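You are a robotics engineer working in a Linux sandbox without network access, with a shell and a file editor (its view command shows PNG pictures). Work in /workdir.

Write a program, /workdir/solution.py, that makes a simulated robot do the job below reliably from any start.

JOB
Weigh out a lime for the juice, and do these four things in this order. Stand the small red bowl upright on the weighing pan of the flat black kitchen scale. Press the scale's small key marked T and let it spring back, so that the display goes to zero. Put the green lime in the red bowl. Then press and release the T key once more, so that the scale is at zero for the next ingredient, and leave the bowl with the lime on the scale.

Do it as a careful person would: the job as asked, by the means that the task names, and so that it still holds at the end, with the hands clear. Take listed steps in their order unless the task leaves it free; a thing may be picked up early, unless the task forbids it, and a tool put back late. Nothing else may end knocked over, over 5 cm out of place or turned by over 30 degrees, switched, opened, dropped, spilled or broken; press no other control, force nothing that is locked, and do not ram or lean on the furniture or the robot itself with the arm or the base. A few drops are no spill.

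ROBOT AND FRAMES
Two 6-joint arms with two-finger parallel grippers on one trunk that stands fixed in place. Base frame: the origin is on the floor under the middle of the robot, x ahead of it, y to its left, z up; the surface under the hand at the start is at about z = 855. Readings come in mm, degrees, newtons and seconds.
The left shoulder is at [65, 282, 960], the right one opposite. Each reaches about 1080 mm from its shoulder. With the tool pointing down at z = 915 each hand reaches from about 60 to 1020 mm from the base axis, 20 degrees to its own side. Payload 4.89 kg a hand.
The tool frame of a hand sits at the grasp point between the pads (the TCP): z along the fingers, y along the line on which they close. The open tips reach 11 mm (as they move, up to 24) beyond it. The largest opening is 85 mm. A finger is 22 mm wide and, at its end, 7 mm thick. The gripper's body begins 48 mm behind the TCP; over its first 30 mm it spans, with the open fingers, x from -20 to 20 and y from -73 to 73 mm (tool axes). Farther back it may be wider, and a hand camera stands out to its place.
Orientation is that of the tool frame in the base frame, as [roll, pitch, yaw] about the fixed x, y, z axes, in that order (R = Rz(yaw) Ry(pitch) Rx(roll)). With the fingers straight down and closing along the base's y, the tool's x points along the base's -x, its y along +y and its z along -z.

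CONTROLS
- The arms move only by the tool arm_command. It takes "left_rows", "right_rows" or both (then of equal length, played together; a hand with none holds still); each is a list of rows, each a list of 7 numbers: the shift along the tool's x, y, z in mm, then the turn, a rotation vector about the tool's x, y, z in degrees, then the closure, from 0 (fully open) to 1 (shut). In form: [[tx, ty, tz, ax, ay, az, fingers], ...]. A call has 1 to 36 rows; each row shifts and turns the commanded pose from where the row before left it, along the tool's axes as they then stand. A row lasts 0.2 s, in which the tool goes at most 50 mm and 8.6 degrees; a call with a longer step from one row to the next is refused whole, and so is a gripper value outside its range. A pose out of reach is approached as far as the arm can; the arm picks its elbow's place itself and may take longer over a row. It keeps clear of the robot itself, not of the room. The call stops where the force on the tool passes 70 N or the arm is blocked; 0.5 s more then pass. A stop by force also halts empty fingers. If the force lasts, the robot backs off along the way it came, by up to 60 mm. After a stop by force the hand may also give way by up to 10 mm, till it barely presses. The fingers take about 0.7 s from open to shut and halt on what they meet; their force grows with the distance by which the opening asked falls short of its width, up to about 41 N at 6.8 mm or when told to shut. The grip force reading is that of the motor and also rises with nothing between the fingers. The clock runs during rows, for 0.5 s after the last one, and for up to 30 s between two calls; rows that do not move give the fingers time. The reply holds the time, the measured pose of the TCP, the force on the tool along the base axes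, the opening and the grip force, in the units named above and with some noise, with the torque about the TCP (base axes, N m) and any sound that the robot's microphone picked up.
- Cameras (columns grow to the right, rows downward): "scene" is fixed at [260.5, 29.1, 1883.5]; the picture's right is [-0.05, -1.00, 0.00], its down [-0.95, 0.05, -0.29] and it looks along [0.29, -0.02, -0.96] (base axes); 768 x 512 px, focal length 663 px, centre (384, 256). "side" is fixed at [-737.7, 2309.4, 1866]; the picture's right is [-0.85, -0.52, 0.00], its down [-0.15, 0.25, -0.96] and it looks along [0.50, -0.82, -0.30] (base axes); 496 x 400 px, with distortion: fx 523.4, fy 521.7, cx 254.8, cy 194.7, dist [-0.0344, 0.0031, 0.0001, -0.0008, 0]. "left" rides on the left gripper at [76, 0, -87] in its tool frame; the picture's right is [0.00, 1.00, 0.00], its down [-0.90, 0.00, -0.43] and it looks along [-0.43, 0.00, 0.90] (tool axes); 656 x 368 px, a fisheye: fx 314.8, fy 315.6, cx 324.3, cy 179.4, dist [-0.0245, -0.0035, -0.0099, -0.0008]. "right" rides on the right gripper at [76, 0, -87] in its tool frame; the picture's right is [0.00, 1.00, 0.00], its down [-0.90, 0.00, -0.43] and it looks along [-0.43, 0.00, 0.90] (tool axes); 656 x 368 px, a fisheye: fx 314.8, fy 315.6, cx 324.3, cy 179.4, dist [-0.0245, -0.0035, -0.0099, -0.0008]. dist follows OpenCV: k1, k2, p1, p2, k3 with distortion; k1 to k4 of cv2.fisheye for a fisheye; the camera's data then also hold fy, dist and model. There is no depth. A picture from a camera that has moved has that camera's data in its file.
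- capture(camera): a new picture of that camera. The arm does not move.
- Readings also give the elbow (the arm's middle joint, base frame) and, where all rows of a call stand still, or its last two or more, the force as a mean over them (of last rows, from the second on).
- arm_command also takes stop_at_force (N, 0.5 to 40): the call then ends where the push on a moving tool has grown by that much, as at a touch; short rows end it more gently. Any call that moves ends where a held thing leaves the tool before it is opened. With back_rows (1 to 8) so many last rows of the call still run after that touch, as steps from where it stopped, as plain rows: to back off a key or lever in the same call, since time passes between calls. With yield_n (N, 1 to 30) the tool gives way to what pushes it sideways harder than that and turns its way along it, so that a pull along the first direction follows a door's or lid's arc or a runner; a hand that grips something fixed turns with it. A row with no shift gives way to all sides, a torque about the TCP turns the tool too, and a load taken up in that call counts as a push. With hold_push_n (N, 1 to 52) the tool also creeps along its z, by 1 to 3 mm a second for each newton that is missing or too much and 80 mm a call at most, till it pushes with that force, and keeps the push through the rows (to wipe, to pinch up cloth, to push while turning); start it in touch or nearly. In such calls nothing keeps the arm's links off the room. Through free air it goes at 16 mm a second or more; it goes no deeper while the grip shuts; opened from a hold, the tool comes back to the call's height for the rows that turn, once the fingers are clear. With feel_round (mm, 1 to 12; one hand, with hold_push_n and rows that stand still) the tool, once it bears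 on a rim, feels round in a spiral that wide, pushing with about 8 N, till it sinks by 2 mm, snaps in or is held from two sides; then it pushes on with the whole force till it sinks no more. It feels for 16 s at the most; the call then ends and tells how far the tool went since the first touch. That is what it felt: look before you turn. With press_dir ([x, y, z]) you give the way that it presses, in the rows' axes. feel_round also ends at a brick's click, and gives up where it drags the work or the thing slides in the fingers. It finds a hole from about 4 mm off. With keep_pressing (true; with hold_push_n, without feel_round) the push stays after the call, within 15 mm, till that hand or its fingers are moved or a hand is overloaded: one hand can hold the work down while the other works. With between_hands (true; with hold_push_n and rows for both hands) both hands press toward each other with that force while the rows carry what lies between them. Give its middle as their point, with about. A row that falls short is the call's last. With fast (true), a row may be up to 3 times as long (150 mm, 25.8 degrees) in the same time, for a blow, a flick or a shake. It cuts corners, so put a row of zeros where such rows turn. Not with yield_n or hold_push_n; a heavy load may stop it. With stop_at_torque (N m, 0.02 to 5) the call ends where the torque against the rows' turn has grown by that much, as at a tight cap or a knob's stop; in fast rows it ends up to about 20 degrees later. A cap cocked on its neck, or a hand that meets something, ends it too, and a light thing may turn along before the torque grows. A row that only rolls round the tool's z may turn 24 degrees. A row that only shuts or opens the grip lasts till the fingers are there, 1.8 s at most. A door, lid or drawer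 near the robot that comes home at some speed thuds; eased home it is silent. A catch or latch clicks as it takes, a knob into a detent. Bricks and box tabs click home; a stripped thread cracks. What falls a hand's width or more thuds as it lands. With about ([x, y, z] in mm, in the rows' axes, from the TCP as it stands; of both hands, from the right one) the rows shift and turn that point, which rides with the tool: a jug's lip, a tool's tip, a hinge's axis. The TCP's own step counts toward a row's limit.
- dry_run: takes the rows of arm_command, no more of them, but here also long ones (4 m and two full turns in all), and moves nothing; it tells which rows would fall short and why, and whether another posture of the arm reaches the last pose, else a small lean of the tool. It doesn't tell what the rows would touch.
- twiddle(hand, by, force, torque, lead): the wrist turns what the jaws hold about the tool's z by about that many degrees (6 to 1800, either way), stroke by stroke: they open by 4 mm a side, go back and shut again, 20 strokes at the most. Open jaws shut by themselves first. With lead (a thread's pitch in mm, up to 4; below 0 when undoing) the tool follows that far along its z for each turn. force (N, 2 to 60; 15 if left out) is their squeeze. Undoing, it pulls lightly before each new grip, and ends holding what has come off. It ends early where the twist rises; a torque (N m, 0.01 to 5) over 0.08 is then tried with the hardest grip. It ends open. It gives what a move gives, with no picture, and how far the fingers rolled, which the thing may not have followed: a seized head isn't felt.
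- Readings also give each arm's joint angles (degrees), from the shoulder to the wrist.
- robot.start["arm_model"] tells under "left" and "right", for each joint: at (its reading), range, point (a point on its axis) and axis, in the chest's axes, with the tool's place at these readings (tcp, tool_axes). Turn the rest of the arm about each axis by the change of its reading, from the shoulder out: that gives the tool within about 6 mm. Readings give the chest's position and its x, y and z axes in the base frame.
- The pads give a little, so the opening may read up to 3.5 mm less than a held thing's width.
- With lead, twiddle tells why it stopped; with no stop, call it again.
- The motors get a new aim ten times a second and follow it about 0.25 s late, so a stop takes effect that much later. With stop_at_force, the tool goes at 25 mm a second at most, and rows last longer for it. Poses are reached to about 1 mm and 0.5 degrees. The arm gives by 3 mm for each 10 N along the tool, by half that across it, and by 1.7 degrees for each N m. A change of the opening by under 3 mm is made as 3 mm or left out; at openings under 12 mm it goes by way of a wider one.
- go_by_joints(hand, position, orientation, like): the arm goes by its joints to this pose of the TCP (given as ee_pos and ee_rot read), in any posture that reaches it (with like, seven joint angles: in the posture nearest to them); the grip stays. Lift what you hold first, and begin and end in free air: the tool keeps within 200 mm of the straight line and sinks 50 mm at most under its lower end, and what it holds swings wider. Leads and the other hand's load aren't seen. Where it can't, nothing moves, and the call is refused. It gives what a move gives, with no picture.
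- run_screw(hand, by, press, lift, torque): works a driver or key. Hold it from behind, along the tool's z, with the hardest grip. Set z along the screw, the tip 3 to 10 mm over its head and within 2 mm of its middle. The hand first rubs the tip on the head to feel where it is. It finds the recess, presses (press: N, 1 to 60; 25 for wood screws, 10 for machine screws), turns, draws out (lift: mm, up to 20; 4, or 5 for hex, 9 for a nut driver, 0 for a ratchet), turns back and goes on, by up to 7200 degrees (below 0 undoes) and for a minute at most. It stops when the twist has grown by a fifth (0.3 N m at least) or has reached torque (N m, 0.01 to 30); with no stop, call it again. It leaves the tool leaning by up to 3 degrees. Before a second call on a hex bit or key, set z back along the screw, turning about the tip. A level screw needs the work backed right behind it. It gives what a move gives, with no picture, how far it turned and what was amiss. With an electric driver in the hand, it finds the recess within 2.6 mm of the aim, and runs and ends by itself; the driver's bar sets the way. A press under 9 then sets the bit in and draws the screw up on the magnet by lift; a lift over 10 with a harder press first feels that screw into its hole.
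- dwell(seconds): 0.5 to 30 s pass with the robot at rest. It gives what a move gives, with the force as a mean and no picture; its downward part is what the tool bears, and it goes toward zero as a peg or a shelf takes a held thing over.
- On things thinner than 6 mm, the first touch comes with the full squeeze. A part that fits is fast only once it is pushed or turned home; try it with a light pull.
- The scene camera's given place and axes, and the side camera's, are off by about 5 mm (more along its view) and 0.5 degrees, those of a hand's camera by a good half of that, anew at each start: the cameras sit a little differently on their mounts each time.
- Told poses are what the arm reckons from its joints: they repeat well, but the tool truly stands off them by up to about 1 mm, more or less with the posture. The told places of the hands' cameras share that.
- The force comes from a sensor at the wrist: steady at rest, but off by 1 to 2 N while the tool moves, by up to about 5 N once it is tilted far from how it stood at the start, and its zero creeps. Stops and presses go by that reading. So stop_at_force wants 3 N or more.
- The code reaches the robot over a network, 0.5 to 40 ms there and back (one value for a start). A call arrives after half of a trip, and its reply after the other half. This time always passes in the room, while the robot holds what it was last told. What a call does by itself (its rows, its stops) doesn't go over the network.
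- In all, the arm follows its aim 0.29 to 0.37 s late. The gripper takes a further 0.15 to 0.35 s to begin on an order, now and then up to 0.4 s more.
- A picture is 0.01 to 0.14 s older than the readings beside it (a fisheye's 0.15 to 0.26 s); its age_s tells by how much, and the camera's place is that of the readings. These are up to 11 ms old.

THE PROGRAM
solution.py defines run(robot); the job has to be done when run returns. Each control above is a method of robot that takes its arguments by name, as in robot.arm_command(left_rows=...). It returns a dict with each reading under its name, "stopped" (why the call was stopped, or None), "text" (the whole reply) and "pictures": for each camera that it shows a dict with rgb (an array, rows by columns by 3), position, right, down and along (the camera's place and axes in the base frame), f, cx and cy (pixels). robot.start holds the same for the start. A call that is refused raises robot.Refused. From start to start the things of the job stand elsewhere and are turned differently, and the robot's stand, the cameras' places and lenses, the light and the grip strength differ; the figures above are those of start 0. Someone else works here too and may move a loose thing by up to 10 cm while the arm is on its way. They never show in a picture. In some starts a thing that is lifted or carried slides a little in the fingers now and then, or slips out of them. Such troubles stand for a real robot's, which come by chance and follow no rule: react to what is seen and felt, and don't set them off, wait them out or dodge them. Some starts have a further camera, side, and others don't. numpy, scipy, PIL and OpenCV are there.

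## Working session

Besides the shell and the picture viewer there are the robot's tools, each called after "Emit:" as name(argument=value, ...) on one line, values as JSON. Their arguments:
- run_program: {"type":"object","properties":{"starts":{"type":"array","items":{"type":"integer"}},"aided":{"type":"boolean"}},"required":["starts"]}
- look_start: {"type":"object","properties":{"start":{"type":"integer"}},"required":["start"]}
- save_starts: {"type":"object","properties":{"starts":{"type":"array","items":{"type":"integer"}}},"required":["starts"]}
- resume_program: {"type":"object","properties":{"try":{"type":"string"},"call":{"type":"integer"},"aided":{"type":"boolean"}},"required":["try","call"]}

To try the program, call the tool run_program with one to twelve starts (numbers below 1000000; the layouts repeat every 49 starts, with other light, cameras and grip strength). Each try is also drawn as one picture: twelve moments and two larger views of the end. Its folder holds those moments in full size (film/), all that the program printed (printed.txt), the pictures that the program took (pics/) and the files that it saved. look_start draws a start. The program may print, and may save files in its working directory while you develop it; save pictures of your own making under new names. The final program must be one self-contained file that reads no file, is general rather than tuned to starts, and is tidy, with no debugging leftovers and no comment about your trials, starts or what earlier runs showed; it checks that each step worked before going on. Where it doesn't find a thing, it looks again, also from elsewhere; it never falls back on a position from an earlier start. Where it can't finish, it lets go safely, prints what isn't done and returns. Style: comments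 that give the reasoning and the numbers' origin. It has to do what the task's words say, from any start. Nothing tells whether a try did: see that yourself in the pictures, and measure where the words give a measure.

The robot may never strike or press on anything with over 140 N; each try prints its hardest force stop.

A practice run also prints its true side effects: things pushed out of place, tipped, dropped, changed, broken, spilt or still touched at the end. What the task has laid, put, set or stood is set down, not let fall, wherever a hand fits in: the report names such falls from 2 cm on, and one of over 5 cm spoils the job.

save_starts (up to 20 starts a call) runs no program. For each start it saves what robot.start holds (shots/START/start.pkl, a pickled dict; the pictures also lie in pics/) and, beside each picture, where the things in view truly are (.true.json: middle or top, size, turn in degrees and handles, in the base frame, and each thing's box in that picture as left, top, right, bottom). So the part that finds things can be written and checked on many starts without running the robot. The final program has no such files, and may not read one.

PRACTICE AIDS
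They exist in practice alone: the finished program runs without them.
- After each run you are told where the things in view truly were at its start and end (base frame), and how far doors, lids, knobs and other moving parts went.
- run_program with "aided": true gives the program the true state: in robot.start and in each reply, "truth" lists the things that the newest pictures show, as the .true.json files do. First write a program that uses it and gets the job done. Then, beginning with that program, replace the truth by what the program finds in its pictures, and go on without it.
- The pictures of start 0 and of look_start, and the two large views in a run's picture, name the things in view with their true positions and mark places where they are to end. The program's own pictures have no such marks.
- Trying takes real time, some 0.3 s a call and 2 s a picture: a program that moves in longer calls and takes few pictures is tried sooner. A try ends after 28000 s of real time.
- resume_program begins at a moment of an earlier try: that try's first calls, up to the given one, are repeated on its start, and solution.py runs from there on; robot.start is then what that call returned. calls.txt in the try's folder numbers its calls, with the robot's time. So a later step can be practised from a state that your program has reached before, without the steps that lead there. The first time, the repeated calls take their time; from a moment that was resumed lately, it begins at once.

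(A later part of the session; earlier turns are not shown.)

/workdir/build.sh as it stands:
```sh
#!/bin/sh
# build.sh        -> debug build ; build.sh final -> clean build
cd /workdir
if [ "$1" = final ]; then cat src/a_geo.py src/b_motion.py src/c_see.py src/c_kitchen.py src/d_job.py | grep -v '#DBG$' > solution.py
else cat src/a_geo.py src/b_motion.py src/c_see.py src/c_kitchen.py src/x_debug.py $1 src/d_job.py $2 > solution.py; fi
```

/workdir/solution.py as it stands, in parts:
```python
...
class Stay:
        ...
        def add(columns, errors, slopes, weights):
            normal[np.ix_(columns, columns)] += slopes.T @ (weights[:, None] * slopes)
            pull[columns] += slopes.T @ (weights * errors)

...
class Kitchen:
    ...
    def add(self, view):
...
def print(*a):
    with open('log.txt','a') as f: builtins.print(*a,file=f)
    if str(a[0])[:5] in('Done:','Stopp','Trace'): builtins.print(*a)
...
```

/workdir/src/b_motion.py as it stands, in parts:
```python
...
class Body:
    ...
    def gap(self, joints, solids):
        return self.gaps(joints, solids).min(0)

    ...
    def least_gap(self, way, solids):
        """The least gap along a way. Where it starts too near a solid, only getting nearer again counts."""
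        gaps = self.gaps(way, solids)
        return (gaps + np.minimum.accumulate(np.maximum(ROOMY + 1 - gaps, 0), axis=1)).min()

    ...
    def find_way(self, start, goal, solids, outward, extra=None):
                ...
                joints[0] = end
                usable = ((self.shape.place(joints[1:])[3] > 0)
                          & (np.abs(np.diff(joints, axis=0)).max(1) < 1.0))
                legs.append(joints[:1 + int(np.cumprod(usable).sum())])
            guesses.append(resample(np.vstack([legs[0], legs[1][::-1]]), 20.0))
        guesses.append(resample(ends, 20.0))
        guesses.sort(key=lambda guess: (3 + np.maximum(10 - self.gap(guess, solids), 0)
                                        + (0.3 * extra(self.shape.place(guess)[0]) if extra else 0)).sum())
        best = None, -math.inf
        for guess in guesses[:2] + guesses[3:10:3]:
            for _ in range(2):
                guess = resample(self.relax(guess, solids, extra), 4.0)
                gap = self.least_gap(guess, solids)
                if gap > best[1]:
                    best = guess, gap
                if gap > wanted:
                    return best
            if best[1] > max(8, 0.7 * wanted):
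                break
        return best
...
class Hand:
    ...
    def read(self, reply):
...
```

```bash
cd /workdir && cat src/c_kitchen.py src/x_debug.py
```

```text
# ---------------------------------------------------------------------------
# What is known of the counter
# ---------------------------------------------------------------------------

# Farther off, the counter is seen at so flat an angle that distances are unsure.
SIGHT_RANGE = 680.0
FAR = 3000.0


class Kitchen:
    """The things on the counter, kept up to date by every picture."""

    def __init__(self, hands, frame):
        self.hands, self.frame = hands, frame
        self.cells = apply(frame, grid(range(10, 440, 10), range(-1000, 1001, 10), (0,)))
        self.orange = np.full(len(self.cells), np.nan)
        self.carrots = []
        self.stays, self.past, self.last_seen = {}, [], {}
        # The stretch of the counter's length on which things have been seen.
        self.ends = [FAR, -FAR]
        # What the newest picture showed, and how often a thing wasn't where it had been.
        self.shown, self.zero, self.changes = set(), None, 0

    @property
    def poses(self):
        return {name: stay.pose for name, stay in self.stays.items()}

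    def local(self, points):
        return apply(np.linalg.inv(self.frame), points)

    def forget(self, name):
        """Ends a thing's stay; its sightings there still tell how the cameras sit."""
        if name in self.stays:
            self.past.append(self.stays.pop(name))

    def expect(self, name, pose):
        self.forget(name)
        self.stays[name], self.last_seen[name] = Stay(pose, len(LOOKS[name].turns) > 1), pose[:3, 3]

    def add(self, view):
        held = [name for hand in self.hands for name in hand.held]
        self.shown = {name for name in LOOKS if name not in held and self.update(name, view)}
        adjust([*self.stays.values(), *self.past], self.hands)
        for name, stay in self.stays.items():
            self.last_seen[name] = stay.pose[:3, 3] = self.grounded(name, stay.pose[None, :3, 3])[0]
            along, radius = self.local(stay.pose[:3, 3])[1], LOOKS[name].radius
            self.ends = [min(self.ends[0], along - radius), max(self.ends[1], along + radius)]
        self.find_carrots(view)
        self.zero = display_is_zero(self.poses["scale"], view, self.screens("scale")) if "scale" in self.shown else None

    def update(self, name, view):
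        """Looks for a thing in a view, first where it was. True if it was seen."""
        looks, stay, missed = LOOKS[name], self.stays.get(name), False
        if stay:
            if np.linalg.norm(stay.pose[:3, 3] - view.eye) > SIGHT_RANGE:
                return False
            pose, fit, seen = self.best_near(name, stay.pose, view, 9)
            if seen >= 4 and fit * (seen + 6) > 0.8 * looks.sure * seen:
                sighting = Sighting(name, pose, view, self.screens(name), 4)
                if len(sighting.points) < 4 or np.percentile(np.abs(sighting.misfit(stay.pose)[0]), 70) < 4:
                    stay.sightings.append(sighting)
                    stay.doubts = 0
                    return seen >= 0.7 * looks.enough
            missed = contrast(name, stay.pose, view, self.screens(name), np.zeros((1, 3)), 3)[1][0] >= 1.3 * looks.enough
        pose, fit, seen = self.locate(name, view)
        if fit > looks.sure and seen >= looks.enough:
            self.changes += name in self.stays
            self.expect(name, pose)
            self.stays[name].sightings.append(Sighting(name, pose, view, self.screens(name), 4))
            adjust([self.stays[name]])
            return True
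        if missed:
            # What is to be gripped is better looked for anew; what is to be avoided is better kept.
            stay.doubts += 1
            if name in ("bowl", "lime") or stay.doubts > len(stay.sightings):
                self.forget(name)
                self.changes += 1
        return False

    def screens(self, name):
        return [solid for other, pose in self.poses.items() if other not in (name, "scale")
                for solid in thing_solids(other, pose)]

    def grounded(self, name, spots):
        """The spots, raised to the height at which the thing's foot would rest there."""
        height, poses = np.full(len(spots), COUNTER_Z), self.poses
        if name in ("bowl", "lime") and "scale" in poses:
            height += SCALE_TOP * np.all(np.abs(apply(np.linalg.inv(poses["scale"]), spots)[:, :2]) < (107, 83), 1)
        if name == "lime" and "bowl" in poses:
            # The bowl's floor is 4 mm thick, and flat as far as the lime rolls.
            inside = np.linalg.norm((spots - poses["bowl"][:3, 3])[:, :2], axis=1) < 40
            height[inside] = poses["bowl"][2, 3] + 4
        return np.column_stack([spots[:, :2], height])

    def best_near(self, name, pose, view, reach, turns=(0,)):
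        """The pose within `reach` and the given turns at which a thing's outline shows best, its contrast and points in sight."""
        ticks = np.linspace(-reach, reach, 13)
        spots = self.grounded(name, pose[:3, 3] + grid(ticks, ticks, (0,)))
        spread = max(reach / 6, 2.0 * np.linalg.norm(pose[:3, 3] - view.eye) / view.lens["f"], 2.0)
        poses, screens = pose @ flat_pose(0, 0, np.array(turns)), self.screens(name)
        totals, seen = np.stack([contrast(name, turned, view, screens, spots - pose[:3, 3], spread) for turned in poses], 1)
        # A few points in sight prove little, however well they fit.
        fits = totals / (seen.max(0) + 6)
        best = np.unravel_index(np.argmax(fits - 0.0005 * np.linalg.norm(spots - pose[:3, 3], axis=1)), fits.shape)
        return make_pose(poses[best[0], :3, :3], spots[best[1]]), fits[best], seen[best]

    def locate(self, name, view):
        """As best_near, but anywhere on the counter, or as far round a known place as things get moved."""
        looks, spots = LOOKS[name], self.grounded(name, self.cells)
        if name in self.stays:
            spots = spots[np.linalg.norm(spots - self.poses[name][:3, 3], axis=1) < 140]
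        for other, pose in self.poses.items():
            if other != name and not {name, other} <= {"scale", "bowl", "lime"}:
                apart = 0.6 * (looks.radius + LOOKS[other].radius)
                spots = spots[np.linalg.norm((spots - pose[:3, 3])[:, :2], axis=1) > apart]
        spots = spots[np.linalg.norm(spots - view.eye, axis=1) < SIGHT_RANGE]
        # Likely places have the thing's colour inside, and less of it all round.
        shares = []
        for points in (looks.core, looks.core * [2.3, 2.3, 1]):
            values, usable = view.sample(spots[:, None] + points, looks.parts[0].colour, "open")
            shares.append((np.clip(values, 0, 1.5) * usable).sum(1) / (usable.sum(1) + 1))
        likely, found = shares[0] - 0.6 * shares[1], []
        # All but the scale are round enough to be found without knowing how they are turned.
        turns, tries = (looks.turns[::2], 3) if name == "scale" else ((0,), 20)
        while len(found) < tries and likely.max(initial=0) > 0.15:
            spot = spots[np.argmax(likely)]
            likely[np.linalg.norm(spots - spot, axis=1) < 45] = 0
            found.append(self.best_near(name, make_pose(self.frame[:3, :3], spot), view, 39, turns))
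        if not found:
            return None, 0.0, 0
        pose = max(found, key=lambda find: find[1] * min(find[2], 30))[0]
        pose = self.best_near(name, pose, view, 21, looks.turns)[0]
        return self.best_near(name, pose, view, 9, (-3, 0, 3) if len(looks.turns) > 1 else (0,))

    def find_carrots(self, view):
        """Boxes round whatever shows orange 16 mm above the counter: that is the height of a carrot's middle."""
        points = self.cells + 16 * UP
        orange, usable = view.sample(points, "orange", "open")
        usable = (usable > 0.9) & (unit(view.eye - points)[:, 2] > 0.5)
        doubtful = usable & ((orange > 0.3) | (self.orange > 0.3))
        # The holder is orange too, and in a warm light so is the bowl.
        heights = {"bowl": 60, "lime": 70, "brush": 120}
        screens = [Post(pose[:3, 3], LOOKS[name].radius + 10, 0, heights.get(name, 430))
                   for name, pose in self.poses.items() if name != "scale"]
        usable[doubtful] = ~view.hidden(points[doubtful], screens)
        # The newest picture counts as much as all the earlier ones.
        self.orange[usable] = np.where(np.isnan(self.orange), orange, (self.orange + orange) / 2)[usable]
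        labels, count = ndimage.label((self.orange > 0.45).reshape(43, -1), np.ones((3, 3)))
        self.carrots = []
        for label in range(1, count + 1):
            cells = self.cells[labels.ravel() == label, :2]
            if len(cells) >= 4:
                middle, size, yaw = cv2.minAreaRect(cells.astype(np.float32))
                half = np.add(size, 10) / 2
                self.carrots.append(Box(flat_pose(*middle, yaw, COUNTER_Z), [*-half, 0], [*half, 34]).weighted(1.5))

    def solids(self, without=(), surveyed=True):
        """All that the arms must keep clear of; the counter comes first."""
        def beyond(depth, height, right=-FAR, left=FAR):
            return Box(self.frame, [depth, right, height], [FAR, left, FAR])

        solids = [Box(self.frame, [0, -FAR, -FAR], [FAR, FAR, 0]).weighted(2.5)]
        if not surveyed:
            return solids + [beyond(10, 0)]
        # The work top lies in a niche, measured here from the counter's edge: its back wall at 445,
        # utensils on that wall from 400, and all round cupboards from 125 with handles from 88.
        # Its side walls may begin 25 mm beyond the outermost things.
        wall = max([445, *(self.local(pose[:3, 3])[0] + LOOKS[name].radius + 6
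                           for name, pose in self.poses.items() if name in ("bowl", "lime"))])
        right, left = self.ends[0] - 25, self.ends[1] + 25
        solids += [beyond(wall, 0).weighted(2.0), beyond(400, 120), beyond(125, 470), beyond(88, 515),
                   beyond(125, 0, left=right), beyond(88, 345, left=right), beyond(88, 0, right=left)]
        return solids + self.carrots + [solid for name, pose in self.poses.items() if name not in without
                                        for solid in thing_solids(name, pose)]


import pickle,builtins,time
DBG={'views':[],'t0':time.process_time()}
def print(*a):
    with open('log.txt','a') as f: builtins.print(*a,file=f)
    if str(a[0])[:5] in('Done:','Stopp','Trace'): builtins.print(*a)
def debug_start(robot): DBG['start']={k:v for k,v in robot.start.items()}; DBG['start']['pictures']={k:robot.start['pictures'][k] for k in('left','right')}
def debug_picture(job,picture,hand):
    p=dict(picture); DBG['views'].append(dict(pic=p,side=hand.side,tool=hand.pose.copy(),width=hand.width,held=dict(hand.held),load=list(hand.load),joints={h.side:h.joints for h in job.hands}))
def debug_frame(job): print('frame',job.kitchen.frame[:2,3].round(),round(job.facing,1))
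def debug_state(job,hand):
    k=job.kitchen
    if 'K' not in DBG and 'scale' in k.poses: DBG['K']=k.frame@flat_pose(150,k.local(k.poses['scale'][:3,3])[1],0)
    K=np.linalg.inv(DBG.get('K',k.frame))
    if DBG['views']: DBG['views'][-1]['poses']={n:p.copy() for n,p in k.poses.items()}; DBG['views'][-1]['fix']=hand.camera_fix.copy()
    print('   see',len(DBG['views'])-1,hand.side[0],' '.join((n[:2].upper() if n in k.shown else n[:2])+'%d,%d'%tuple(apply(K,p[:3,3])[:2].round()) for n,p in sorted(k.poses.items())),'Z',k.zero,'ch',k.changes,'c',len(k.carrots))
def debug_end(job):
    print('cpu',round(time.process_time()-DBG['t0']),dict(job.goes))
    pickle.dump(DBG,open('views2.pkl','wb'))
def debug_why(job,hand,way,solids=None,body=None):
    solids=solids or job.solids(hand); body=body or hand.body()
    way=np.atleast_2d(way)
    pose,c,r,room=body.balls(way); K=np.linalg.inv(DBG.get('K',job.kitchen.frame))
    g=[s.gaps(c,r) for s in solids]; k=int(np.argmin([x.min() for x in g])); i,b=np.unravel_index(np.argmin(g[k]),g[k].shape)
    if room.min()<g[k].min():
        i=int(np.argmin(room)); return 'room %.0f at %d/%d joints %s'%(room.min(),i,len(way),np.degrees(way[i]).round())
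    s=solids[k]; n=len(body.local)
    return '%s#%d %.0f at %d/%d ball %s K%s'%(type(s).__name__,k,g[k].min(),i,len(way),('hand%s'%body.local[b,:3].round() if b<n else 'arm%d'%(b-n)),apply(K,c[i,b]).round())
def debug_tip(job,hand): return apply(np.linalg.inv(DBG.get('K',job.kitchen.frame)),hand.pose[:3,3]).round(1)
```

```bash
cd /workdir && sed -n 1,330p src/d_job.py
```

```text
# ---------------------------------------------------------------------------
# The job
# ---------------------------------------------------------------------------

# The robot's own stand: the camera mast, and the plate that carries the arms.
STAND = [Post((-100, 0), 60, -100, 800), Box(np.eye(4), [-200, -550, 0], [170, 550, 800])]
# For each thing to be carried: the opening before and after, the opening asked in the grip, and
# the readings between which it is held (the bowl's wall is 5 mm thick, the lime 39 to 42 mm).
Grip = collections.namedtuple("Grip", "opening asked least most")
GRIPS = {"bowl": Grip(24.0, 0.0, 1.5, 12.0), "lime": Grip(58.0, 31.0, 33.0, 46.0)}
# The slope in degrees of the bowl's wall near its rim.
WALL_SLOPE = 62.0
# Carried things arrive this far above their place, and feel their way down from there.
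HOVER = 15.0
# A closing finger travels 30 mm; less its way to the bowl's wall, it draws the bowl about this far.
HOOK_OPENING, DRAW = 70.0, 20.0


class GiveUp(Exception):
    """The job can't be carried on; the text says why."""


def load_balls(name, pose):
    """Balls that cover a carried thing."""
    if name == "lime":
        return [np.array([[*apply(pose, LIME_RADIUS * UP), LIME_RADIUS]])]
    return [np.column_stack([apply(pose, lathe((radius, height), count=count)), np.full(count, 5.0)])
            for radius, height, count in ((46, 27, 18), (36, 15, 10), (21, 5, 8))]


def rim_pinch(bowl, choice):
    """Tool poses that pinch the bowl's wall, and where the bowl will then sit in the tool frame.

    A choice holds: the place on the rim (degrees), the slope of the pads, the tool's slant
    within their plane, the side that the camera is on (+-1), and how far (mm) the tips go
    past the point of contact, which lies 6 mm under the rim.
    """
    around, slope, slant = np.radians(choice[:, :3].T)[..., None]
    radial = np.hstack([np.cos(around), np.sin(around), 0 * around])
    tangent = np.cross(UP, radial)
    z = np.cos(slant) * (-np.cos(slope) * radial - np.sin(slope) * UP) + np.sin(slant) * tangent
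    y = choice[:, 3:4] * (np.sin(slope) * radial - np.cos(slope) * UP)
    contact = bowl[:3, 3] + 44.6 * radial + 25.5 * UP
    tools = make_pose(np.stack([np.cross(y, z), y, z], -1), contact + (choice[:, 4:5] - tip_reach(4)) * z)
    # Pads flatter than the wall tip the bowl's far side up as they close.
    tipped = turn(tangent, WALL_SLOPE - choice[:, 1])
    gripped = make_pose(tipped, contact + (tipped @ (bowl[:3, 3] - contact)[..., None])[..., 0])
    return tools, np.linalg.inv(tools) @ gripped


def rim_hook(bowl, choice):
    """Tool poses that put one finger tip of the wide open hand inside the bowl's rim.

    A choice holds: the tool's heading, lean and roll, and the tip's place from the bowl's foot:
    toward the other finger, across that, and up.
    """
    rots = tool_rotation(*choice[:, :3].T)
    inward = unit(-rots[:, :, 1] * [1, 1, 0])
    tips = bowl[:3, 3] + choice[:, 3:4] * inward + choice[:, 4:5] * np.cross(UP, inward) + choice[:, 5:6] * UP
    return make_pose(rots, tips - rots @ [0, HOOK_OPENING / 2, tip_reach(HOOK_OPENING)])


def best_choices(rate, choices, spread, low, high, alike):
    """Up to four unlike peaks of a rating, as (rating, choice), best first: found on a grid, then refined at random."""
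    scores, found, random = rate(choices), [], np.random.default_rng(0)
    while len(found) < 4 and scores.max() > -40:
        best = choices[np.argmax(scores)]
        scores[alike(choices, best)] = -math.inf
        for share in (1.0, 1.0, 0.5, 0.25):
            near = np.clip(np.vstack([best, best + share * random.normal(size=(120, len(best))) * spread]), low, high)
            rating = rate(near)
            best = near[np.argmax(rating)]
        found.append((rating.max(), best))
    return sorted(found, key=lambda pair: -pair[0])


def angle_between(a, b):
    return np.abs((a - b + 180) % 360 - 180)


def leg_of(way, shape, short_by):
    """The way up to where the tool is still so many mm from its end."""
    places = shape.place(way)[0][:, :3, 3]
    return way[:1 + max(np.flatnonzero(np.linalg.norm(places - places[-1], axis=1) >= short_by), default=0)]


class Job:
    def __init__(self, robot):
        self.robot = robot
        self.hands = [Hand(robot, "left"), Hand(robot, "right")]
        self.kitchen, self.surveyed, self.resting = None, False, set()
        # What was in the bowl at the last press of the key, and whether the scale was seen after the last step.
        self.tared, self.inspected = None, False
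        self.goes = collections.Counter()

    # -- getting about -------------------------------------------------------

    @property
    def outward(self):
        return -self.kitchen.frame[:3, 0]

    @property
    def facing(self):
        return math.degrees(math.atan2(self.kitchen.frame[1, 0], self.kitchen.frame[0, 0]))

    def other(self, hand):
        return self.hands[hand is self.hands[0]]

    def solids(self, hand, without=(), alone=False):
        solids = self.kitchen.solids(without, self.surveyed) + STAND
        return solids if alone else solids + [self.other(hand).as_solid()]

    def plan(self, hand, goal):
        return hand.body().find_way(hand.joints, hand.shape.joints(goal), self.solids(hand), self.outward)

    def follow(self, hand, way):
        self.resting.discard(hand)
        done = len(way) < 2 or hand.follow(way, self.solids(hand))
        if not done: print("  STOPPED", hand.side, hand.stopped, debug_tip(self, hand), debug_why(self, hand, hand.joints))  #DBG
        return done

    def travel(self, hand, goal):
        way, gap = self.plan(hand, goal)
        print(f"  travel {hand.side} gap {gap:.1f} len {way_steps(way).sum():.0f}", debug_why(self, hand, way) if gap < 8 else "")  #DBG
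        return gap > ROOMY and self.follow(hand, way)

    def approach(self, hand, name, goal_for, stops):
        """Goes to a pose at a thing, looking again at the given distances from it. False if anything has moved."""
        changes = self.kitchen.changes
        for stop in (*stops, 0):
            way, gap = self.plan(hand, goal_for(self.kitchen.poses[name]))
            print(f"  approach {stop} gap {gap:.1f}", debug_why(self, hand, way) if gap < 8 else "")  #DBG
            leg = leg_of(way, hand.shape, stop)
            if not (gap > PASSABLE and self.follow(hand, leg)):
                self.snap(hand)
                return False
            if stop and len(leg) > 1:
                self.snap(hand)
                if self.kitchen.changes != changes:
                    return False
        return True

    def make_room(self, worker, goal):
        """Parks the other hand clear of the counter, of the worker's goal, and of its ways to the things of the job."""
        hand, at_goal = self.other(worker), [worker.as_solid(goal)]
        if hand in self.resting and hand.body().gap(hand.joints, at_goal) > 25:
            return
        choice = grid(range(-120, 121, 10), (330, 400, 470))
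        poses = flat_pose(*hand.shape.base[:2], choice[:, 0]) @ make_pose(
            tool_rotation(0, 0, 0), np.column_stack([choice[:, 1], np.full((len(choice), 2), (0, 1130))]))
        joints = hand.shape.joints(poses)
        _, centres, _, _ = hand.shape.place(joints)
        ends = [self.kitchen.poses[name][:2, 3] for name in ("scale", "bowl", "lime") if name in self.kitchen.poses]
        lanes = np.concatenate([np.linspace(worker.shape.base[:2], end, 10) for end in [*ends, goal[:2, 3]]])
        apart = np.linalg.norm(centres[:, 6:, None, :2] - lanes, axis=-1).min((1, 2))
        score = (np.minimum(apart, 330) + 10 * np.minimum(hand.body().gap(joints, self.solids(hand) + at_goal), 60)
                 - 0.1 * np.linalg.norm((joints - hand.joints) * JOINT_LEVERS, axis=1))
        if self.travel(hand, poses[np.argmax(score)]):
            self.resting.add(hand)

    # -- looking -------------------------------------------------------------

    def picture(self, hand):
        # The arm lags and the picture is older still, so the hand first comes to rest.
        hand.read(self.robot.dwell(seconds=0.5))
        screens = [self.other(hand).as_solid()]
        if hand.load:
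            balls = np.vstack(hand.load)
            screens.append(Balls(apply(hand.pose, balls[:, :3]), balls[:, 3] + 12))
        picture = self.robot.capture(camera=hand.side)["pictures"][hand.side]
        debug_picture(self, picture, hand)  #DBG
        return View(picture, hand, screens)

    def snap(self, hand):
        self.kitchen.add(self.picture(hand))
        debug_state(self, hand)  #DBG

    def viewpoint(self, hand, target, heading, dip, distance, without=()):
        """The best pose from which the hand's camera sees a point, and its cost."""
        choice = grid(range(-90, 91, 15), range(-10, 61, 10), (0, -45, 45, -90, 90), (0.8, 1, 1.25))
        rots = tool_rotation(self.facing + choice[:, 0], choice[:, 1], choice[:, 2])
        # 6 degrees off the camera's axis, the target is in the middle of what the fingers leave free.
        sight = rots @ hand.mount[:3, :3] @ unit([0, -0.1, 1])
        eyes = target - distance * choice[:, 3:] * sight
        poses = make_pose(rots, eyes - rots @ hand.mount[:3, 3])
        joints = hand.shape.joints(poses)
        gaps = hand.body().gap(joints, self.solids(hand, alone=True))
        wanted = turn(UP, self.facing + heading) @ turn([0, 1, 0], dip) @ [1, 0, 0]
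        cost = (np.degrees(np.arccos(np.clip(sight @ wanted, -1, 1))) + 0.15 * np.abs(choice[:, 2])
                + 40 * np.abs(choice[:, 3] - 1) + 3 * np.maximum(28 - gaps, 0) + 1000 * (gaps < 12)
                + 0.008 * np.linalg.norm((joints - hand.joints) * JOINT_LEVERS, axis=1))
        if self.surveyed:
            marks = target + grid((-35, 35), (-35, 35), (10,))
            rays = marks[:, None] + np.linspace(0.1, 1, 12)[:, None] * (eyes[:, None, None] - marks[:, None])
            hidden = np.any([solid.distance(rays) < 0 for solid in self.kitchen.solids(without)], 0)
            cost += 25 * hidden.any(-1).sum(-1)
        return poses[np.argmin(cost)], cost.min()

    def look(self, target, heading=0, dip=50, distance=300, without=()):
        """Takes a picture of a point with the hand that sees it best; False if neither can."""
        options = [(hand, *self.viewpoint(hand, target, heading, dip, distance, without)) for hand in self.hands]
        for hand, pose, cost in sorted(options, key=lambda option: option[2]):
            print(f" look {hand.side} cost {cost:.0f}")  #DBG
            if cost > 500:
                break
            if hand.body().gap_at(pose, [self.other(hand).as_solid()]) < 60:
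                self.make_room(hand, pose)
            if self.travel(hand, pose):
                self.snap(hand)
                return True
        return False

    def survey(self):
        """Finds the counter, and then the things on it, from outside its edge."""
        views = [View(self.robot.start["pictures"][hand.side], hand) for hand in self.hands]
        for hand in self.hands:
            # Nothing is known yet, but toward the robot there is room; tilted up, the camera sees more.
            back = make_pose(tool_rotation(0, 18, 0), np.minimum(hand.pose[:3, 3], [400, FAR, FAR]))
            way = between(hand.pose, back, 20.0, 4.0)
            usable = int(np.cumprod(hand.shape.place(hand.shape.joints(way))[3] > 20).sum())
            hand.send([hand.pose, *way[:usable]], opening=85)
            views.append(self.picture(hand))
        frame = counter_edge(views, np.arange(-81, 82, 1.5), np.arange(200, 950, 2.5))
        heading, distance = math.degrees(math.atan2(frame[1, 0], frame[0, 0])), frame[:3, 3] @ frame[:3, 0]
        frame = counter_edge(views, heading + np.arange(-2, 2.1, 0.2), distance + np.arange(-40, 90, 1.0))
        self.kitchen = Kitchen(self.hands, frame)
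        debug_frame(self)  #DBG
        for view in views:
            self.kitchen.add(view)
            debug_state(self, view.hand)  #DBG
        # Small things hide behind tall ones, so the lanes of sight come ever closer together.
        for count, along in enumerate((100, -250, 400, 250, -80, 560, -420, 720, -600)):
            if count >= 3 and len(self.kitchen.stays) == len(LOOKS):
                break
            self.look(apply(frame, [200, along, 30]), dip=38, distance=480)
        self.surveyed = True

    def find(self, name):
        """Looks for a thing from three sides where it last was, then lane by lane along the counter."""
        kitchen = self.kitchen
        last = kitchen.last_seen.get(name, apply(kitchen.frame, [250, 0, 0]))
        lanes = np.arange(kitchen.ends[0], kitchen.ends[1] + 60, 110)
        lanes = lanes[np.argsort(np.abs(lanes - kitchen.local(last)[1]))]
        for target, heading in ([(last, heading) for heading in (0, -30, 30)]
                                + [(apply(kitchen.frame, [260, lane, 0]), heading)
                                   for heading in (0, -30, 30) for lane in lanes]):
            self.look(target + 20 * UP, heading, dip=42, distance=420, without=("bowl", "lime"))
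            if name in kitchen.stays:
                return
        raise GiveUp(f"the {name} can't be found")

    def inspect(self):
        """Looks at the scale from well clear of it; after a poor picture, from another side."""
        heading = (0, 25, -25)[self.goes["poor picture"] % 3]
        wanted = {"scale", "bowl", "lime"} if self.lime_in_bowl() else {"scale", "bowl"}
        seen = self.look(self.kitchen.poses["scale"][:3, 3] + SCALE_TOP * UP, heading, dip=55, distance=300,
                         without=("scale", "bowl", "lime"))
        self.inspected = seen and wanted <= self.kitchen.shown and self.kitchen.zero is not None
        self.goes["poor picture"] += not self.inspected

    # -- carrying ------------------------------------------------------------

    def carrying_cost(self, held, level):
        """Keeps a carried thing level, low, and above the counter, where a slip does little harm."""
        def cost(tools):
            thing = tools @ held
            depth, _, height = np.moveaxis(self.kitchen.local(thing[..., :3, 3]), -1, 0)
            return (level * (1 - thing[..., 2, 2]) + np.maximum(height - 20, 0) ** 2 / 250
                    + np.maximum(75 - depth, 0) ** 2 / 40)
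        return cost

    def carry_way(self, hand, start, name, held, goals, dislike=0.0, alone=False):
        """A way that takes a held thing to the best of the goals (poses of the tool), and its worth."""
        grip, is_bowl = GRIPS[name], name == "bowl"
        body = Body(hand.shape, grip.least + 5, hand.load or load_balls(name, held))
        solids = self.solids(hand, (name, "lime") if self.lime_in_bowl() else (name,), alone)
        joints = hand.shape.joints(goals)
        # At the goal, the fingers must also have room to open.
        gaps = np.minimum(body.gap(joints, solids), Body(hand.shape, min(grip.opening, 50)).gap(joints, solids) + 4)
        score = np.minimum(gaps, 20) - dislike - 0.008 * np.linalg.norm((joints - start) * JOINT_LEVERS, axis=1)
        best = np.argmax(np.where(gaps > 4, score, -math.inf))
        if gaps[best] <= 4:
            return None, -math.inf
        cost = self.carrying_cost(held, 100.0 * is_bowl)
        way, gap = body.find_way(start, joints[best], solids, self.outward, cost)
        worst = cost(hand.shape.place(way)[0]).max()
        print(f"  carry {name} {hand.side} end {gaps[best]:.1f} gap {gap:.1f} worst {worst:.0f}", debug_why(self, hand, way, solids, body) if gap < 8 else "")  #DBG
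        if gap <= PASSABLE:
            return None, -math.inf
        return way, gap - 0.1 * max(worst - 80, 0)

    def room_for(self, name, spots):
        """The room all round a thing, were it to stand at the spots."""
        gaps = [solid.distance(spots + 18 * UP) for solid in self.kitchen.solids((name,))[1:]]
        return np.min(gaps, 0) - LOOKS[name].radius

    def open_spots(self, name):
        """Places on the bare counter with room for a thing and for a hand to take it up again, best first."""
        spots = apply(self.kitchen.frame, grid(range(85, 300, 15), range(-900, 900, 15), (0,)))
        room, away = self.room_for(name, spots), np.linalg.norm(spots - self.kitchen.last_seen[name], axis=1)
        worth = np.minimum(room, 60) - 0.1 * away - 1000 * (room < 25) - 500 * (away < 80) * (name == "bowl")
        return spots[np.argsort(-worth)[:12]] + HOVER * UP

    def holds(self, hand, name):
        return GRIPS[name].least < hand.width < GRIPS[name].most

    def carry(self, hand, name, held, way_for):
        """Grips a thing that is between the fingers, takes it along the way that `way_for` plans, and sets it down."""
        kitchen = self.kitchen
        hand.set_opening(GRIPS[name].asked)
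        print("  gripped", name, hand.width, hand.force)  #DBG
        if not self.holds(hand, name):
            hand.set_opening(GRIPS[name].opening)
            self.snap(hand)
            return
        hand.held = {name: held}
        if name == "bowl" and self.lime_in_bowl():
            hand.held["lime"] = held @ flat_pose(0, 0, 0, 4.0)
        hand.load = [balls for thing, pose in hand.held.items() for balls in load_balls(thing, pose)]
        for thing in hand.held:
            kitchen.forget(thing)
        hand.slide(shifted(hand.pose, 8 * UP), 3.0)
        # A look shortly before the end, and one at the end, tell if the goal has been moved meanwhile.
        for stop in (150, 0, 0, 0, 0, 0):
            changes = kitchen.changes
            way = way_for() if self.holds(hand, name) else None
            if way is None:
                break
```

```bash
cd /workdir && sed -n 331,630p src/d_job.py
```

```text
            arrived = self.follow(hand, leg_of(way, hand.shape, stop))
            self.snap(hand)
            if arrived and not stop and kitchen.changes == changes:
                break
        self.set_down(hand)
        self.snap(hand)

    def set_down(self, hand):
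        """Lowers what is held till it bears on something, lets go, and draws back."""
        kitchen, name = self.kitchen, next(iter(hand.held))

        def foot(thing):
            # A lime's foot is under its middle, however it is turned.
            pose = hand.pose @ hand.held[thing]
            return apply(pose, LIME_RADIUS * UP) - LIME_RADIUS * UP if thing == "lime" else pose[:3, 3]

        print("  set down: holds", self.holds(hand, name), hand.width)  #DBG
        if self.holds(hand, name):
            height = foot(name)[2] - kitchen.grounded(name, foot(name)[None])[0, 2]
            hand.slide(shifted(hand.pose, -max(height - 9, 0) * UP), 4.0, stop_at_force=4.0)
            if not hand.stopped:
                # The stop comes 0.3 s late: at 5 mm a second, that adds about 5 N.
                hand.slide(shifted(hand.pose, -30 * UP), 1.0, stop_at_force=3.5)
            print("  felt", bool(hand.stopped), "foot", foot(name)[2] - COUNTER_Z)  #DBG
        # In the bowl, the fingers open only as far as the lime needs.
        hand.set_opening(min(GRIPS[name].opening, 50))
        feet = {thing: foot(thing) for thing in hand.held}
        hand.held, hand.load = {}, []
        back = between(hand.pose, shifted(hand.pose, -40 * hand.pose[:3, 2]), 5.0, 5.0)
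        gaps = hand.body().gap_at(np.array([hand.pose, *back]), self.solids(hand, ("bowl",)))
        hand.send([hand.pose, *back[:int(np.cumprod(gaps[1:] > min(gaps[0] - 1, 6)).sum())]])
        for thing, place in feet.items():
            kitchen.expect(thing, make_pose(np.eye(3), kitchen.grounded(thing, place[None])[0]))

    # -- the bowl ------------------------------------------------------------

    def pinches(self, hand):
        """The best rim pinches of different kinds for a hand, as (score, choice), best first."""
        bowl, body, solids = self.kitchen.poses["bowl"], hand.body(GRIPS["bowl"].opening), self.solids(hand, alone=True)

        def rate(choice):
            joints = hand.shape.joints(rim_pinch(bowl, choice)[0])
            gap = body.gap_in_reach(joints, solids)
            return (np.minimum(gap, 15) + 0.2 * np.minimum(gap, 22) + 0.12 * (choice[:, 1] - WALL_SLOPE)
                    - 0.0007 * choice[:, 2] ** 2 + 0.3 * choice[:, 4] - 0.4 * np.abs(joints[:, 4] - np.pi / 2))

        choices = grid(range(0, 360, 8), (33, 41, 49, WALL_SLOPE), range(-56, 57, 8), (-1, 1), (7,))
        return best_choices(rate, choices, (4, 4, 4, 0, 2), (-FAR, 31, -56, -1, 5), (FAR, WALL_SLOPE, 56, 1, 11),
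                            lambda some, one: (some[:, 3] == one[3]) & (angle_between(some[:, 0], one[0]) < 30))

    def hooks(self, hand):
        """As pinches, for drawing the bowl along with one finger."""
        bowl, body, solids = self.kitchen.poses["bowl"], hand.body(HOOK_OPENING), self.solids(hand, alone=True)

        def rate(choice):
            tools = rim_hook(bowl, choice)
            gap = body.gap_in_reach(hand.shape.joints(tools), solids)
            # The bowl needs room where it is drawn, and the finger should close level with the counter.
            room = self.room_for("bowl", bowl[:3, 3] - DRAW * tools[:, :3, 1] * [1, 1, 0])
            return np.minimum(np.minimum(gap, room), 12) - 40 * tools[:, 2, 1] ** 2 + 0.1 * choice[:, 3]

        choices = grid(range(-180, 180, 6), range(30, 71, 10), (0, 180), (22,), (-16, 0, 16), (24,))
        return best_choices(rate, choices, (3, 3, 4, 2, 3, 1), (-FAR, 0, -FAR, 18, -25, 18), (FAR, 80, FAR, 36, 25, 25),
                            lambda some, one: (some[:, 2] == one[2]) & (angle_between(some[:, 0], one[0]) < 20))

    def bowl_way(self, hand, start, held, alone=False):
        """The way for a held bowl to the pan or else to an open spot, its worth, and whether it ends on the pan."""
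        def way_to(spots):
            upright = make_pose(turn(UP, np.arange(0, 360, 10))[:, None], np.asarray(spots)).reshape(-1, 4, 4)
            return self.carry_way(hand, start, "bowl", held, upright @ np.linalg.inv(held), alone=alone)

        way, gap = None, -math.inf
        if "scale" in self.kitchen.stays:
            way, gap = way_to([apply(self.kitchen.poses["scale"], PAN) + HOVER * UP])
        if gap < 3:
            aside, aside_gap = way_to(self.open_spots("bowl"))
            if aside_gap > gap + 1:
                return aside, aside_gap, False
        return way, gap, True

    def choose_pinch(self):
        """The hand and rim pinch that leave most room going in and coming out, and that room."""
        # Each hand's best comes before the second best of either: only one may reach the pan.
        options = sorted(((rank, -score, choice, hand) for hand in self.hands
                          for rank, (score, choice) in enumerate(self.pinches(hand))), key=lambda option: option[:2])
        best = None, None, PASSABLE
        for _, _, choice, hand in options:
            tool, held = (part[0] for part in rim_pinch(self.kitchen.poses["bowl"], choice[None]))
            body, solids = hand.body(GRIPS["bowl"].opening), self.solids(hand, alone=True)
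            gap = body.gap_at(tool, solids)
            print(f" pinch {hand.side} {choice.round()} gap {gap:.1f}")  #DBG
            if gap <= best[2]:
                continue
            gap = min(gap, body.find_way(hand.joints, hand.shape.joints(tool), solids, self.outward)[1])
            if gap <= best[2]:
                continue
            _, out, direct = self.bowl_way(hand, hand.shape.joints(shifted(tool, 8 * UP)), held, alone=True)
            # A second grip is a second chance to slip, so a pinch that can't reach the pan is worth little.
            worth = min(gap, out + 2, math.inf if direct else 5)
            if worth > best[2]:
                best = hand, choice, worth
                print(f" chosen {hand.side[0] if not direct else hand.side[0].upper()}{min(gap, out + 2):.0f}")  #DBG
            if worth > 8:
                break
        return best

    def choose_hook(self, least):
        """A hand and hook whose way in has a wider gap than `least`, or None."""
        options = [(score, choice, hand) for hand in self.hands for score, choice in self.hooks(hand)]
        for score, choice, hand in sorted(options, key=lambda option: -option[0]):
            body, solids = hand.body(HOOK_OPENING), self.solids(hand, alone=True)
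            goal = hand.shape.joints(rim_hook(self.kitchen.poses["bowl"], choice[None])[0])
            gap = min(score, body.gap(goal, solids))
            print(f" hook {hand.side} {choice.round()} score {score:.1f} gap {gap:.1f}")  #DBG
            if gap > least and body.find_way(hand.joints, goal, solids, self.outward)[1] > least:
                print(f" chosen h{gap:.0f}")  #DBG
                return hand, choice
        return None

    def draw_bowl(self, hand, choice):
        """One finger of the open hand reaches farther round a corner than a pinch. Closing, it draws the bowl nearer."""
        self.make_room(hand, rim_hook(self.kitchen.poses["bowl"], choice[None])[0])
        hand.set_opening(HOOK_OPENING)
        if not self.approach(hand, "bowl", lambda bowl: rim_hook(bowl, choice[None])[0], (220, 120, 45)):
            return
        hand.rake(20.0)
        inward = unit(-hand.pose[:3, 1] * [1, 1, 0])
        foot = self.kitchen.poses["bowl"][:3, 3] + DRAW * inward
        # Half shut, the hand is slimmer, and may find room to pull as far again.
        pulls = np.linspace(0.25, 1, 4)[:, None, None] * (turn(UP, np.arange(-45, 46, 9)) @ (DRAW * inward))
        gaps = np.minimum(hand.body().gap_at(shifted(hand.pose, pulls), self.solids(hand, ("bowl",))),
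                          self.room_for("bowl", foot + pulls)).min(0)
        start = hand.pose
        if gaps.max() > ROOMY:
            hand.slide(shifted(start, pulls[-1, np.argmax(gaps)]), 3.0, stop_at_force=8.0)
        print("  pulled", gaps.round(), (hand.pose - start)[:3, 3].round())  #DBG
        self.kitchen.expect("bowl", make_pose(np.eye(3), foot + (hand.pose - start)[:3, 3] * [1, 1, 0]))

    def move_bowl(self):
        """One go at the bowl: to the pan if that can be, else out to the open counter for another grip."""
        self.look(self.kitchen.poses["bowl"][:3, 3] + 15 * UP, dip=35, distance=330, without=("bowl", "lime"))
        if self.missing() or self.bowl_on_pan():
            return
        hand, choice, room = self.choose_pinch()
        hook = self.choose_hook(room) if room < ROOMY else None
        if hook:
            self.draw_bowl(*hook)
            return
        if hand is None:
            raise GiveUp("there is no room to take hold of the bowl")
        self.make_room(hand, rim_pinch(self.kitchen.poses["bowl"], choice[None])[0][0])
        hand.set_opening(GRIPS["bowl"].opening)
        if self.approach(hand, "bowl", lambda bowl: rim_pinch(bowl, choice[None])[0][0], (220, 120, 45)):
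            # The scale is zeroed anew whenever the bowl has been put on it anew.
            self.tared = None
            held = rim_pinch(self.kitchen.poses["bowl"], choice[None])[1][0]
            self.carry(hand, "bowl", held, lambda: self.bowl_way(hand, hand.joints, held)[0])

    # -- the key and the lime ------------------------------------------------

    def best_of(self, rots, tips, width, without, cost):
        """The hand and tool pose with most room among those that put the finger tips at a point."""
        poses = make_pose(rots, tips - tip_reach(width) * rots[:, :, 2])
        options = []
        for hand in self.hands:
            joints = hand.shape.joints(poses)
            gaps = hand.body(width).gap(joints, self.solids(hand, without, alone=True))
            score = (np.minimum(gaps, 14) + 0.3 * np.minimum(gaps, 30) - cost - 1000 * (gaps < 3)
                     - 0.003 * np.linalg.norm((joints - hand.joints) * JOINT_LEVERS, axis=1))
            options.append((score.max(), hand, int(np.argmax(score))))
        score, hand, index = max(options, key=lambda option: option[0])
        print(f" best {hand.side} {score:.1f}")  #DBG
        return (hand, poses[index]) if score > -500 else (None, None)

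    def press_key(self):
        choice = grid(range(-90, 91, 30), (0, 10, 20), range(-90, 91, 30))
        rots = tool_rotation(self.facing + choice[:, 0], choice[:, 1], choice[:, 2])
        hand, pose = self.best_of(rots, apply(self.kitchen.poses["scale"], KEY), 0, ("scale",),
                                  0.6 * choice[:, 1] + 0.05 * np.abs(choice[:, 0] - choice[:, 2]))
        if hand is None:
            raise GiveUp("there is no room to press the T key")
        self.make_room(hand, pose)
        hand.set_opening(0)

        def above_key(scale):
            return make_pose(pose[:3, :3], apply(scale, KEY) + 8 * UP - tip_reach(0) * pose[:3, 2])

        if self.approach(hand, "scale", above_key, (50,)):
            # The key bottoms out at a few newtons; where that didn't zero the scale, a little more is tried.
            stage = "lime" if self.lime_in_bowl() else "bowl"
            force = min(7.0 + 3.0 * self.goes["press with " + stage], 16.0)
            self.goes["press with " + stage] += 1
            top = hand.pose
            hand.slide(shifted(top, -17 * UP), 1.0, stop_at_force=force)
            print("  pressed", bool(hand.stopped), hand.pose[2, 3] - top[2, 3] + 8)  #DBG
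            if hand.stopped:
                self.tared = stage
            hand.slide(shifted(top, 20 * UP), 8.0)
            print("  after press", debug_tip(self, hand), hand.width, debug_why(self, hand, hand.joints))  #DBG

    def move_lime(self):
        """One go at the lime: into the bowl, or back to the counter if the bowl has left the pan meanwhile."""
        kitchen, grip = self.kitchen, GRIPS["lime"]
        self.look(kitchen.poses["lime"][:3, 3] + LIME_RADIUS * UP, dip=55, distance=300, without=("lime",))
        if self.missing() or not self.bowl_on_pan() or self.lime_in_bowl():
            return
        choice = grid(range(-90, 91, 30), (0, 12, 24, 36), range(-180, 180, 15))
        rots = tool_rotation(self.facing + choice[:, 0], choice[:, 1], choice[:, 2])
        dislike = 0.15 * choice[:, 1] + 40 * np.abs(rots[:, 2, 1])
        # Closed on the lime, the tips are 11 mm past its middle: deeper, they would meet the bowl's wall.
        past = 11.0 - tip_reach(39) + tip_reach(grip.opening)
        foot = kitchen.poses["lime"][:3, 3].copy()
        hand, pose = self.best_of(rots, foot + LIME_RADIUS * UP + past * rots[:, :, 2], grip.opening, ("lime",), dislike)
        if hand is None:
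            raise GiveUp("there is no room to grip the lime")
        self.make_room(hand, pose)
        hand.set_opening(grip.opening)
        if not self.approach(hand, "lime", lambda lime: shifted(pose, lime[:3, 3] - foot), (60,)):
            return
        held = np.linalg.inv(hand.pose) @ kitchen.poses["lime"]
        middle = apply(held, LIME_RADIUS * UP)

        def way_for():
            spots = [kitchen.poses["bowl"][:3, 3] + (4 + HOVER) * UP] if self.bowl_on_pan() else self.open_spots("lime")[:1]
            goals = make_pose(rots, spots[0] + LIME_RADIUS * UP - rots @ middle)
            return self.carry_way(hand, hand.joints, "lime", held, goals, dislike)[0]

        self.carry(hand, "lime", held, way_for)

    # -- the order of things -------------------------------------------------

    def missing(self):
        return [name for name in ("scale", "bowl", "lime") if name not in self.kitchen.stays]

    def bowl_on_pan(self):
        """The pan reaches 70 mm from its middle and the bowl's rim 50: up to 20 mm off, all of it is on the pan."""
        poses = self.kitchen.poses
        return ("bowl" in poses and "scale" in poses
                and np.abs(apply(np.linalg.inv(poses["scale"]), poses["bowl"][:3, 3]) - PAN)[:2].max() < 20)

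    def lime_in_bowl(self):
        poses = self.kitchen.poses
        return "bowl" in poses and "lime" in poses and np.hypot(*(poses["lime"] - poses["bowl"])[:2, 3]) < 35

    def next_step(self):
        """What has to be done next, judged afresh from what was last seen; None when the job is done."""
        missing = self.missing()
        if "scale" in missing or "bowl" in missing:
            return f"find the {missing[0]}", lambda: self.find(missing[0])
        if not self.bowl_on_pan():
            return "stand the bowl on the pan", self.move_bowl
        if missing:
            return "find the lime", lambda: self.find("lime")
        if not self.inspected:
            return "see the scale", self.inspect
        stage = "lime" if self.lime_in_bowl() else "bowl"
        if self.tared != stage or not self.kitchen.zero:
            return f"zero the scale with the {stage} on it", self.press_key
        return None if stage == "lime" else ("put the lime in the bowl", self.move_lime)

    def work(self):
        self.survey()
        while True:
            step = self.next_step()
            if step is None:
                return
            what, action = step
            print("STEP", what)  #DBG
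            self.goes[what] += 1
            if self.goes[what] > 10 and action != self.inspect or self.goes["poor picture"] > 9:
                raise GiveUp(f"many goes to {what} have failed")
            self.inspected = False
            action()

    def undone(self):
        steps = ["stand the bowl on the pan", "zero the scale", "put the lime in the bowl", "zero the scale again"]
        if self.kitchen is None or not self.bowl_on_pan():
            return steps
        return steps[3:] if self.lime_in_bowl() else steps[2:] if self.tared and self.kitchen.zero else steps[1:]


def run(robot):
    debug_start(robot)  #DBG
    job = Job(robot)
    try:
        job.work()
        print("Done: the bowl with the lime is on the scale, and the display reads 0 g.")
    except (GiveUp, robot.Refused) as reason:
        for hand in job.hands:
            if hand.held:
                job.set_down(hand)
        print(f"Stopped: {reason}. Not done: {'; '.join(job.undone())}.")
    except Exception:  #DBG
        import traceback; print(traceback.format_exc())  #DBG
    debug_end(job)  #DBG
```

```bash
cd /workdir && cp -r src src_v2 && python3 - <<'E'
p='src/b_motion.py'
s=open(p).read()
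old='''        best = None, -math.inf
        for guess in guesses[:2] + guesses[3:10:3]:
            for _ in range(2):
'''
new='''        # The cheapest guesses come first; where they are caught on something, those with the widest gap.
        widest = np.argsort([-self.least_gap(guess, solids) for guess in guesses])
        best = None, -math.inf
        for index in dict.fromkeys([0, 1, *widest[:2], 3, 6, 9]):
            guess = guesses[index]
            for _ in range(2):
'''
assert old in s
s=s.replace(old,new)
open(p,'w').write(s)
E
./build.sh && cat f9.py | head -50; cat lg.sh
```

```text
"""offline: spots within 100 mm (+y) of a layout's own bowl place"""
from feas import *
from common import truth
for i in eval(sys.argv[1]):
    T=truth(i); o,Rk=kframe(i); b=((np.array(T['dip bowl'][0]['centre'])-o)@Rk)[:2]; row='%2d %s '%(i,b.round().astype(int))
    for d,a in eval(sys.argv[2]):
        x,y=b+d*np.array([np.sin(np.radians(a)),np.cos(np.radians(a))])
        if not free(x,y): row+='        .      '; continue
        job=make(i,(x,y)); LOG.clear(); hand,choice,room=job.choose_pinch()
        if room<S.ROOMY: hand,choice=job.choose_hook(room) or (hand,choice)
        c=[l for l in LOG if l.startswith(' chosen')]; h=[l for l in LOG if l.startswith(' hook')]
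        row+=' %3d,%3d %-6s'%(x,y,'X'+h[0].split()[-1] if hand is None else c[-1].split()[1])
    print(row,flush=True)
#!/bin/sh
# brief log: only what is unusual
for d in "$@"; do echo "== $d"; python3 - "$d" <<'PY'
import sys,re
L=open(sys.argv[1]+'/log.txt').read().split('\n'); out=[]; ch=0
for l in L:
    if l.startswith('STEP'): out.append('| '+{'stand':'BOWL','see':'see','zero':'KEY','put':'LIME','find':'FIND '+l.split()[-1]}[l.split()[1]]); continue
    if l.startswith('   see'):
        c=int(re.search(r' ch (\d+)',l).group(1))
        if c!=ch: out.append('\n'+l+'\n'); ch=c
        continue
    m=re.match(r'  (travel|approach|carry).* gap (-?[\d.]+)',l)
    if m:
        if float(m.group(2))<6: out.append('\n'+l[:170]+'\n')
        continue
    if l.startswith(' look'):
        if float(l.split()[-1])>100: out.append(l)
        continue
    if l.startswith((' best','  after press','frame','Done')): continue
    l=l.replace('  set down: holds True','hold').replace('  felt True foot ','foot ').replace('  gripped','grip').replace('  pressed True','key')
    l=re.sub(r'(\.\d)\d+',r'\1',l)
    out.append(l[:8] if l.startswith('cpu') else l)
print(re.sub(r'\n\s*\n','\n',' '.join(out)))
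PY
done
```

```bash
cd /workdir && (time python3 f9.py '[24,42]' '[(0,0),(60,0),(80,20),(60,180)]') 2>&1 | tail -6 & cd /workdir && (time python3 f9.py '[3,39]' '[(0,0),(60,0),(80,20),(60,180)]') 2>&1 | tail -6; wait
```

```text
 3 [192 686]  192,686 L16    192,746 L5     219,761 h4            .      
39 [177 649]  176,649 l9     176,709 X-24.9 204,724 X-29.9        .      

real	1m26.081s
user	1m22.527s
sys	0m0.251s
24 [204 681]  204,680 L15    204,740 L6     231,756 L7            .      
42 [203 675]  203,675 L14    203,735 L5     230,750 h1            .      

real	1m46.059s
user	1m54.656s
sys	0m0.300s
```

```bash
cd /workdir && ./build.sh final && cp solution.py /tmp/final0.py && ./build.sh && python3 - <<'E'
import ast,re
s=open('/tmp/final0.py').read(); t=ast.parse(s)
names=set()
for n in ast.walk(t):
    if isinstance(n,(ast.FunctionDef,ast.ClassDef)): names.add(n.name)
    if isinstance(n,ast.Name) and isinstance(n.ctx,ast.Store): names.add(n.id)
    if isinstance(n,ast.alias): names.add(n.asname or n.name)
    if isinstance(n,ast.Attribute) and isinstance(n.ctx,ast.Store): names.add(n.attr)
for n in sorted(names):
    if len(re.findall(r'\b'+re.escape(n)+r'\b',s))<2: print('unused',n)
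# locals assigned and never read
for f in ast.walk(t):
    if isinstance(f,ast.FunctionDef):
        st={n.id for n in ast.walk(f) if isinstance(n,ast.Name) and isinstance(n.ctx,ast.Store)}|{a.arg for a in f.args.args}
        ld={n.id for n in ast.walk(f) if isinstance(n,ast.Name) and isinstance(n.ctx,ast.Load)}
        u=st-ld-{'_','self'}
        if u: print(f.name,u)
for i,l in enumerate(s.split('\n'),1):
    if len(l)>120: print(i,len(l),l.strip()[:70])
print(len(s.split('\n')))
E
```

```text
unused least_squares
673 126 return np.vstack([corner + middle for middle in grid((-1, 1), (-1, 1),
745 124 """For each shift of the pose: the summed contrast of the outline's po
927 121 missed = contrast(name, stay.pose, view, self.screens(name), np.zeros(
959 130 """The pose within `reach` and the given turns at which a thing's outl
964 124 totals, seen = np.stack([contrast(name, turned, view, screens, spots -
1472 121 """One finger of the open hand reaches farther round a corner than a p
1560 121 hand, pose = self.best_of(rots, foot + LIME_RADIUS * UP + past * rots[
1571 124 spots = [kitchen.poses["bowl"][:3, 3] + (4 + HOVER) * UP] if self.bowl
1638
```

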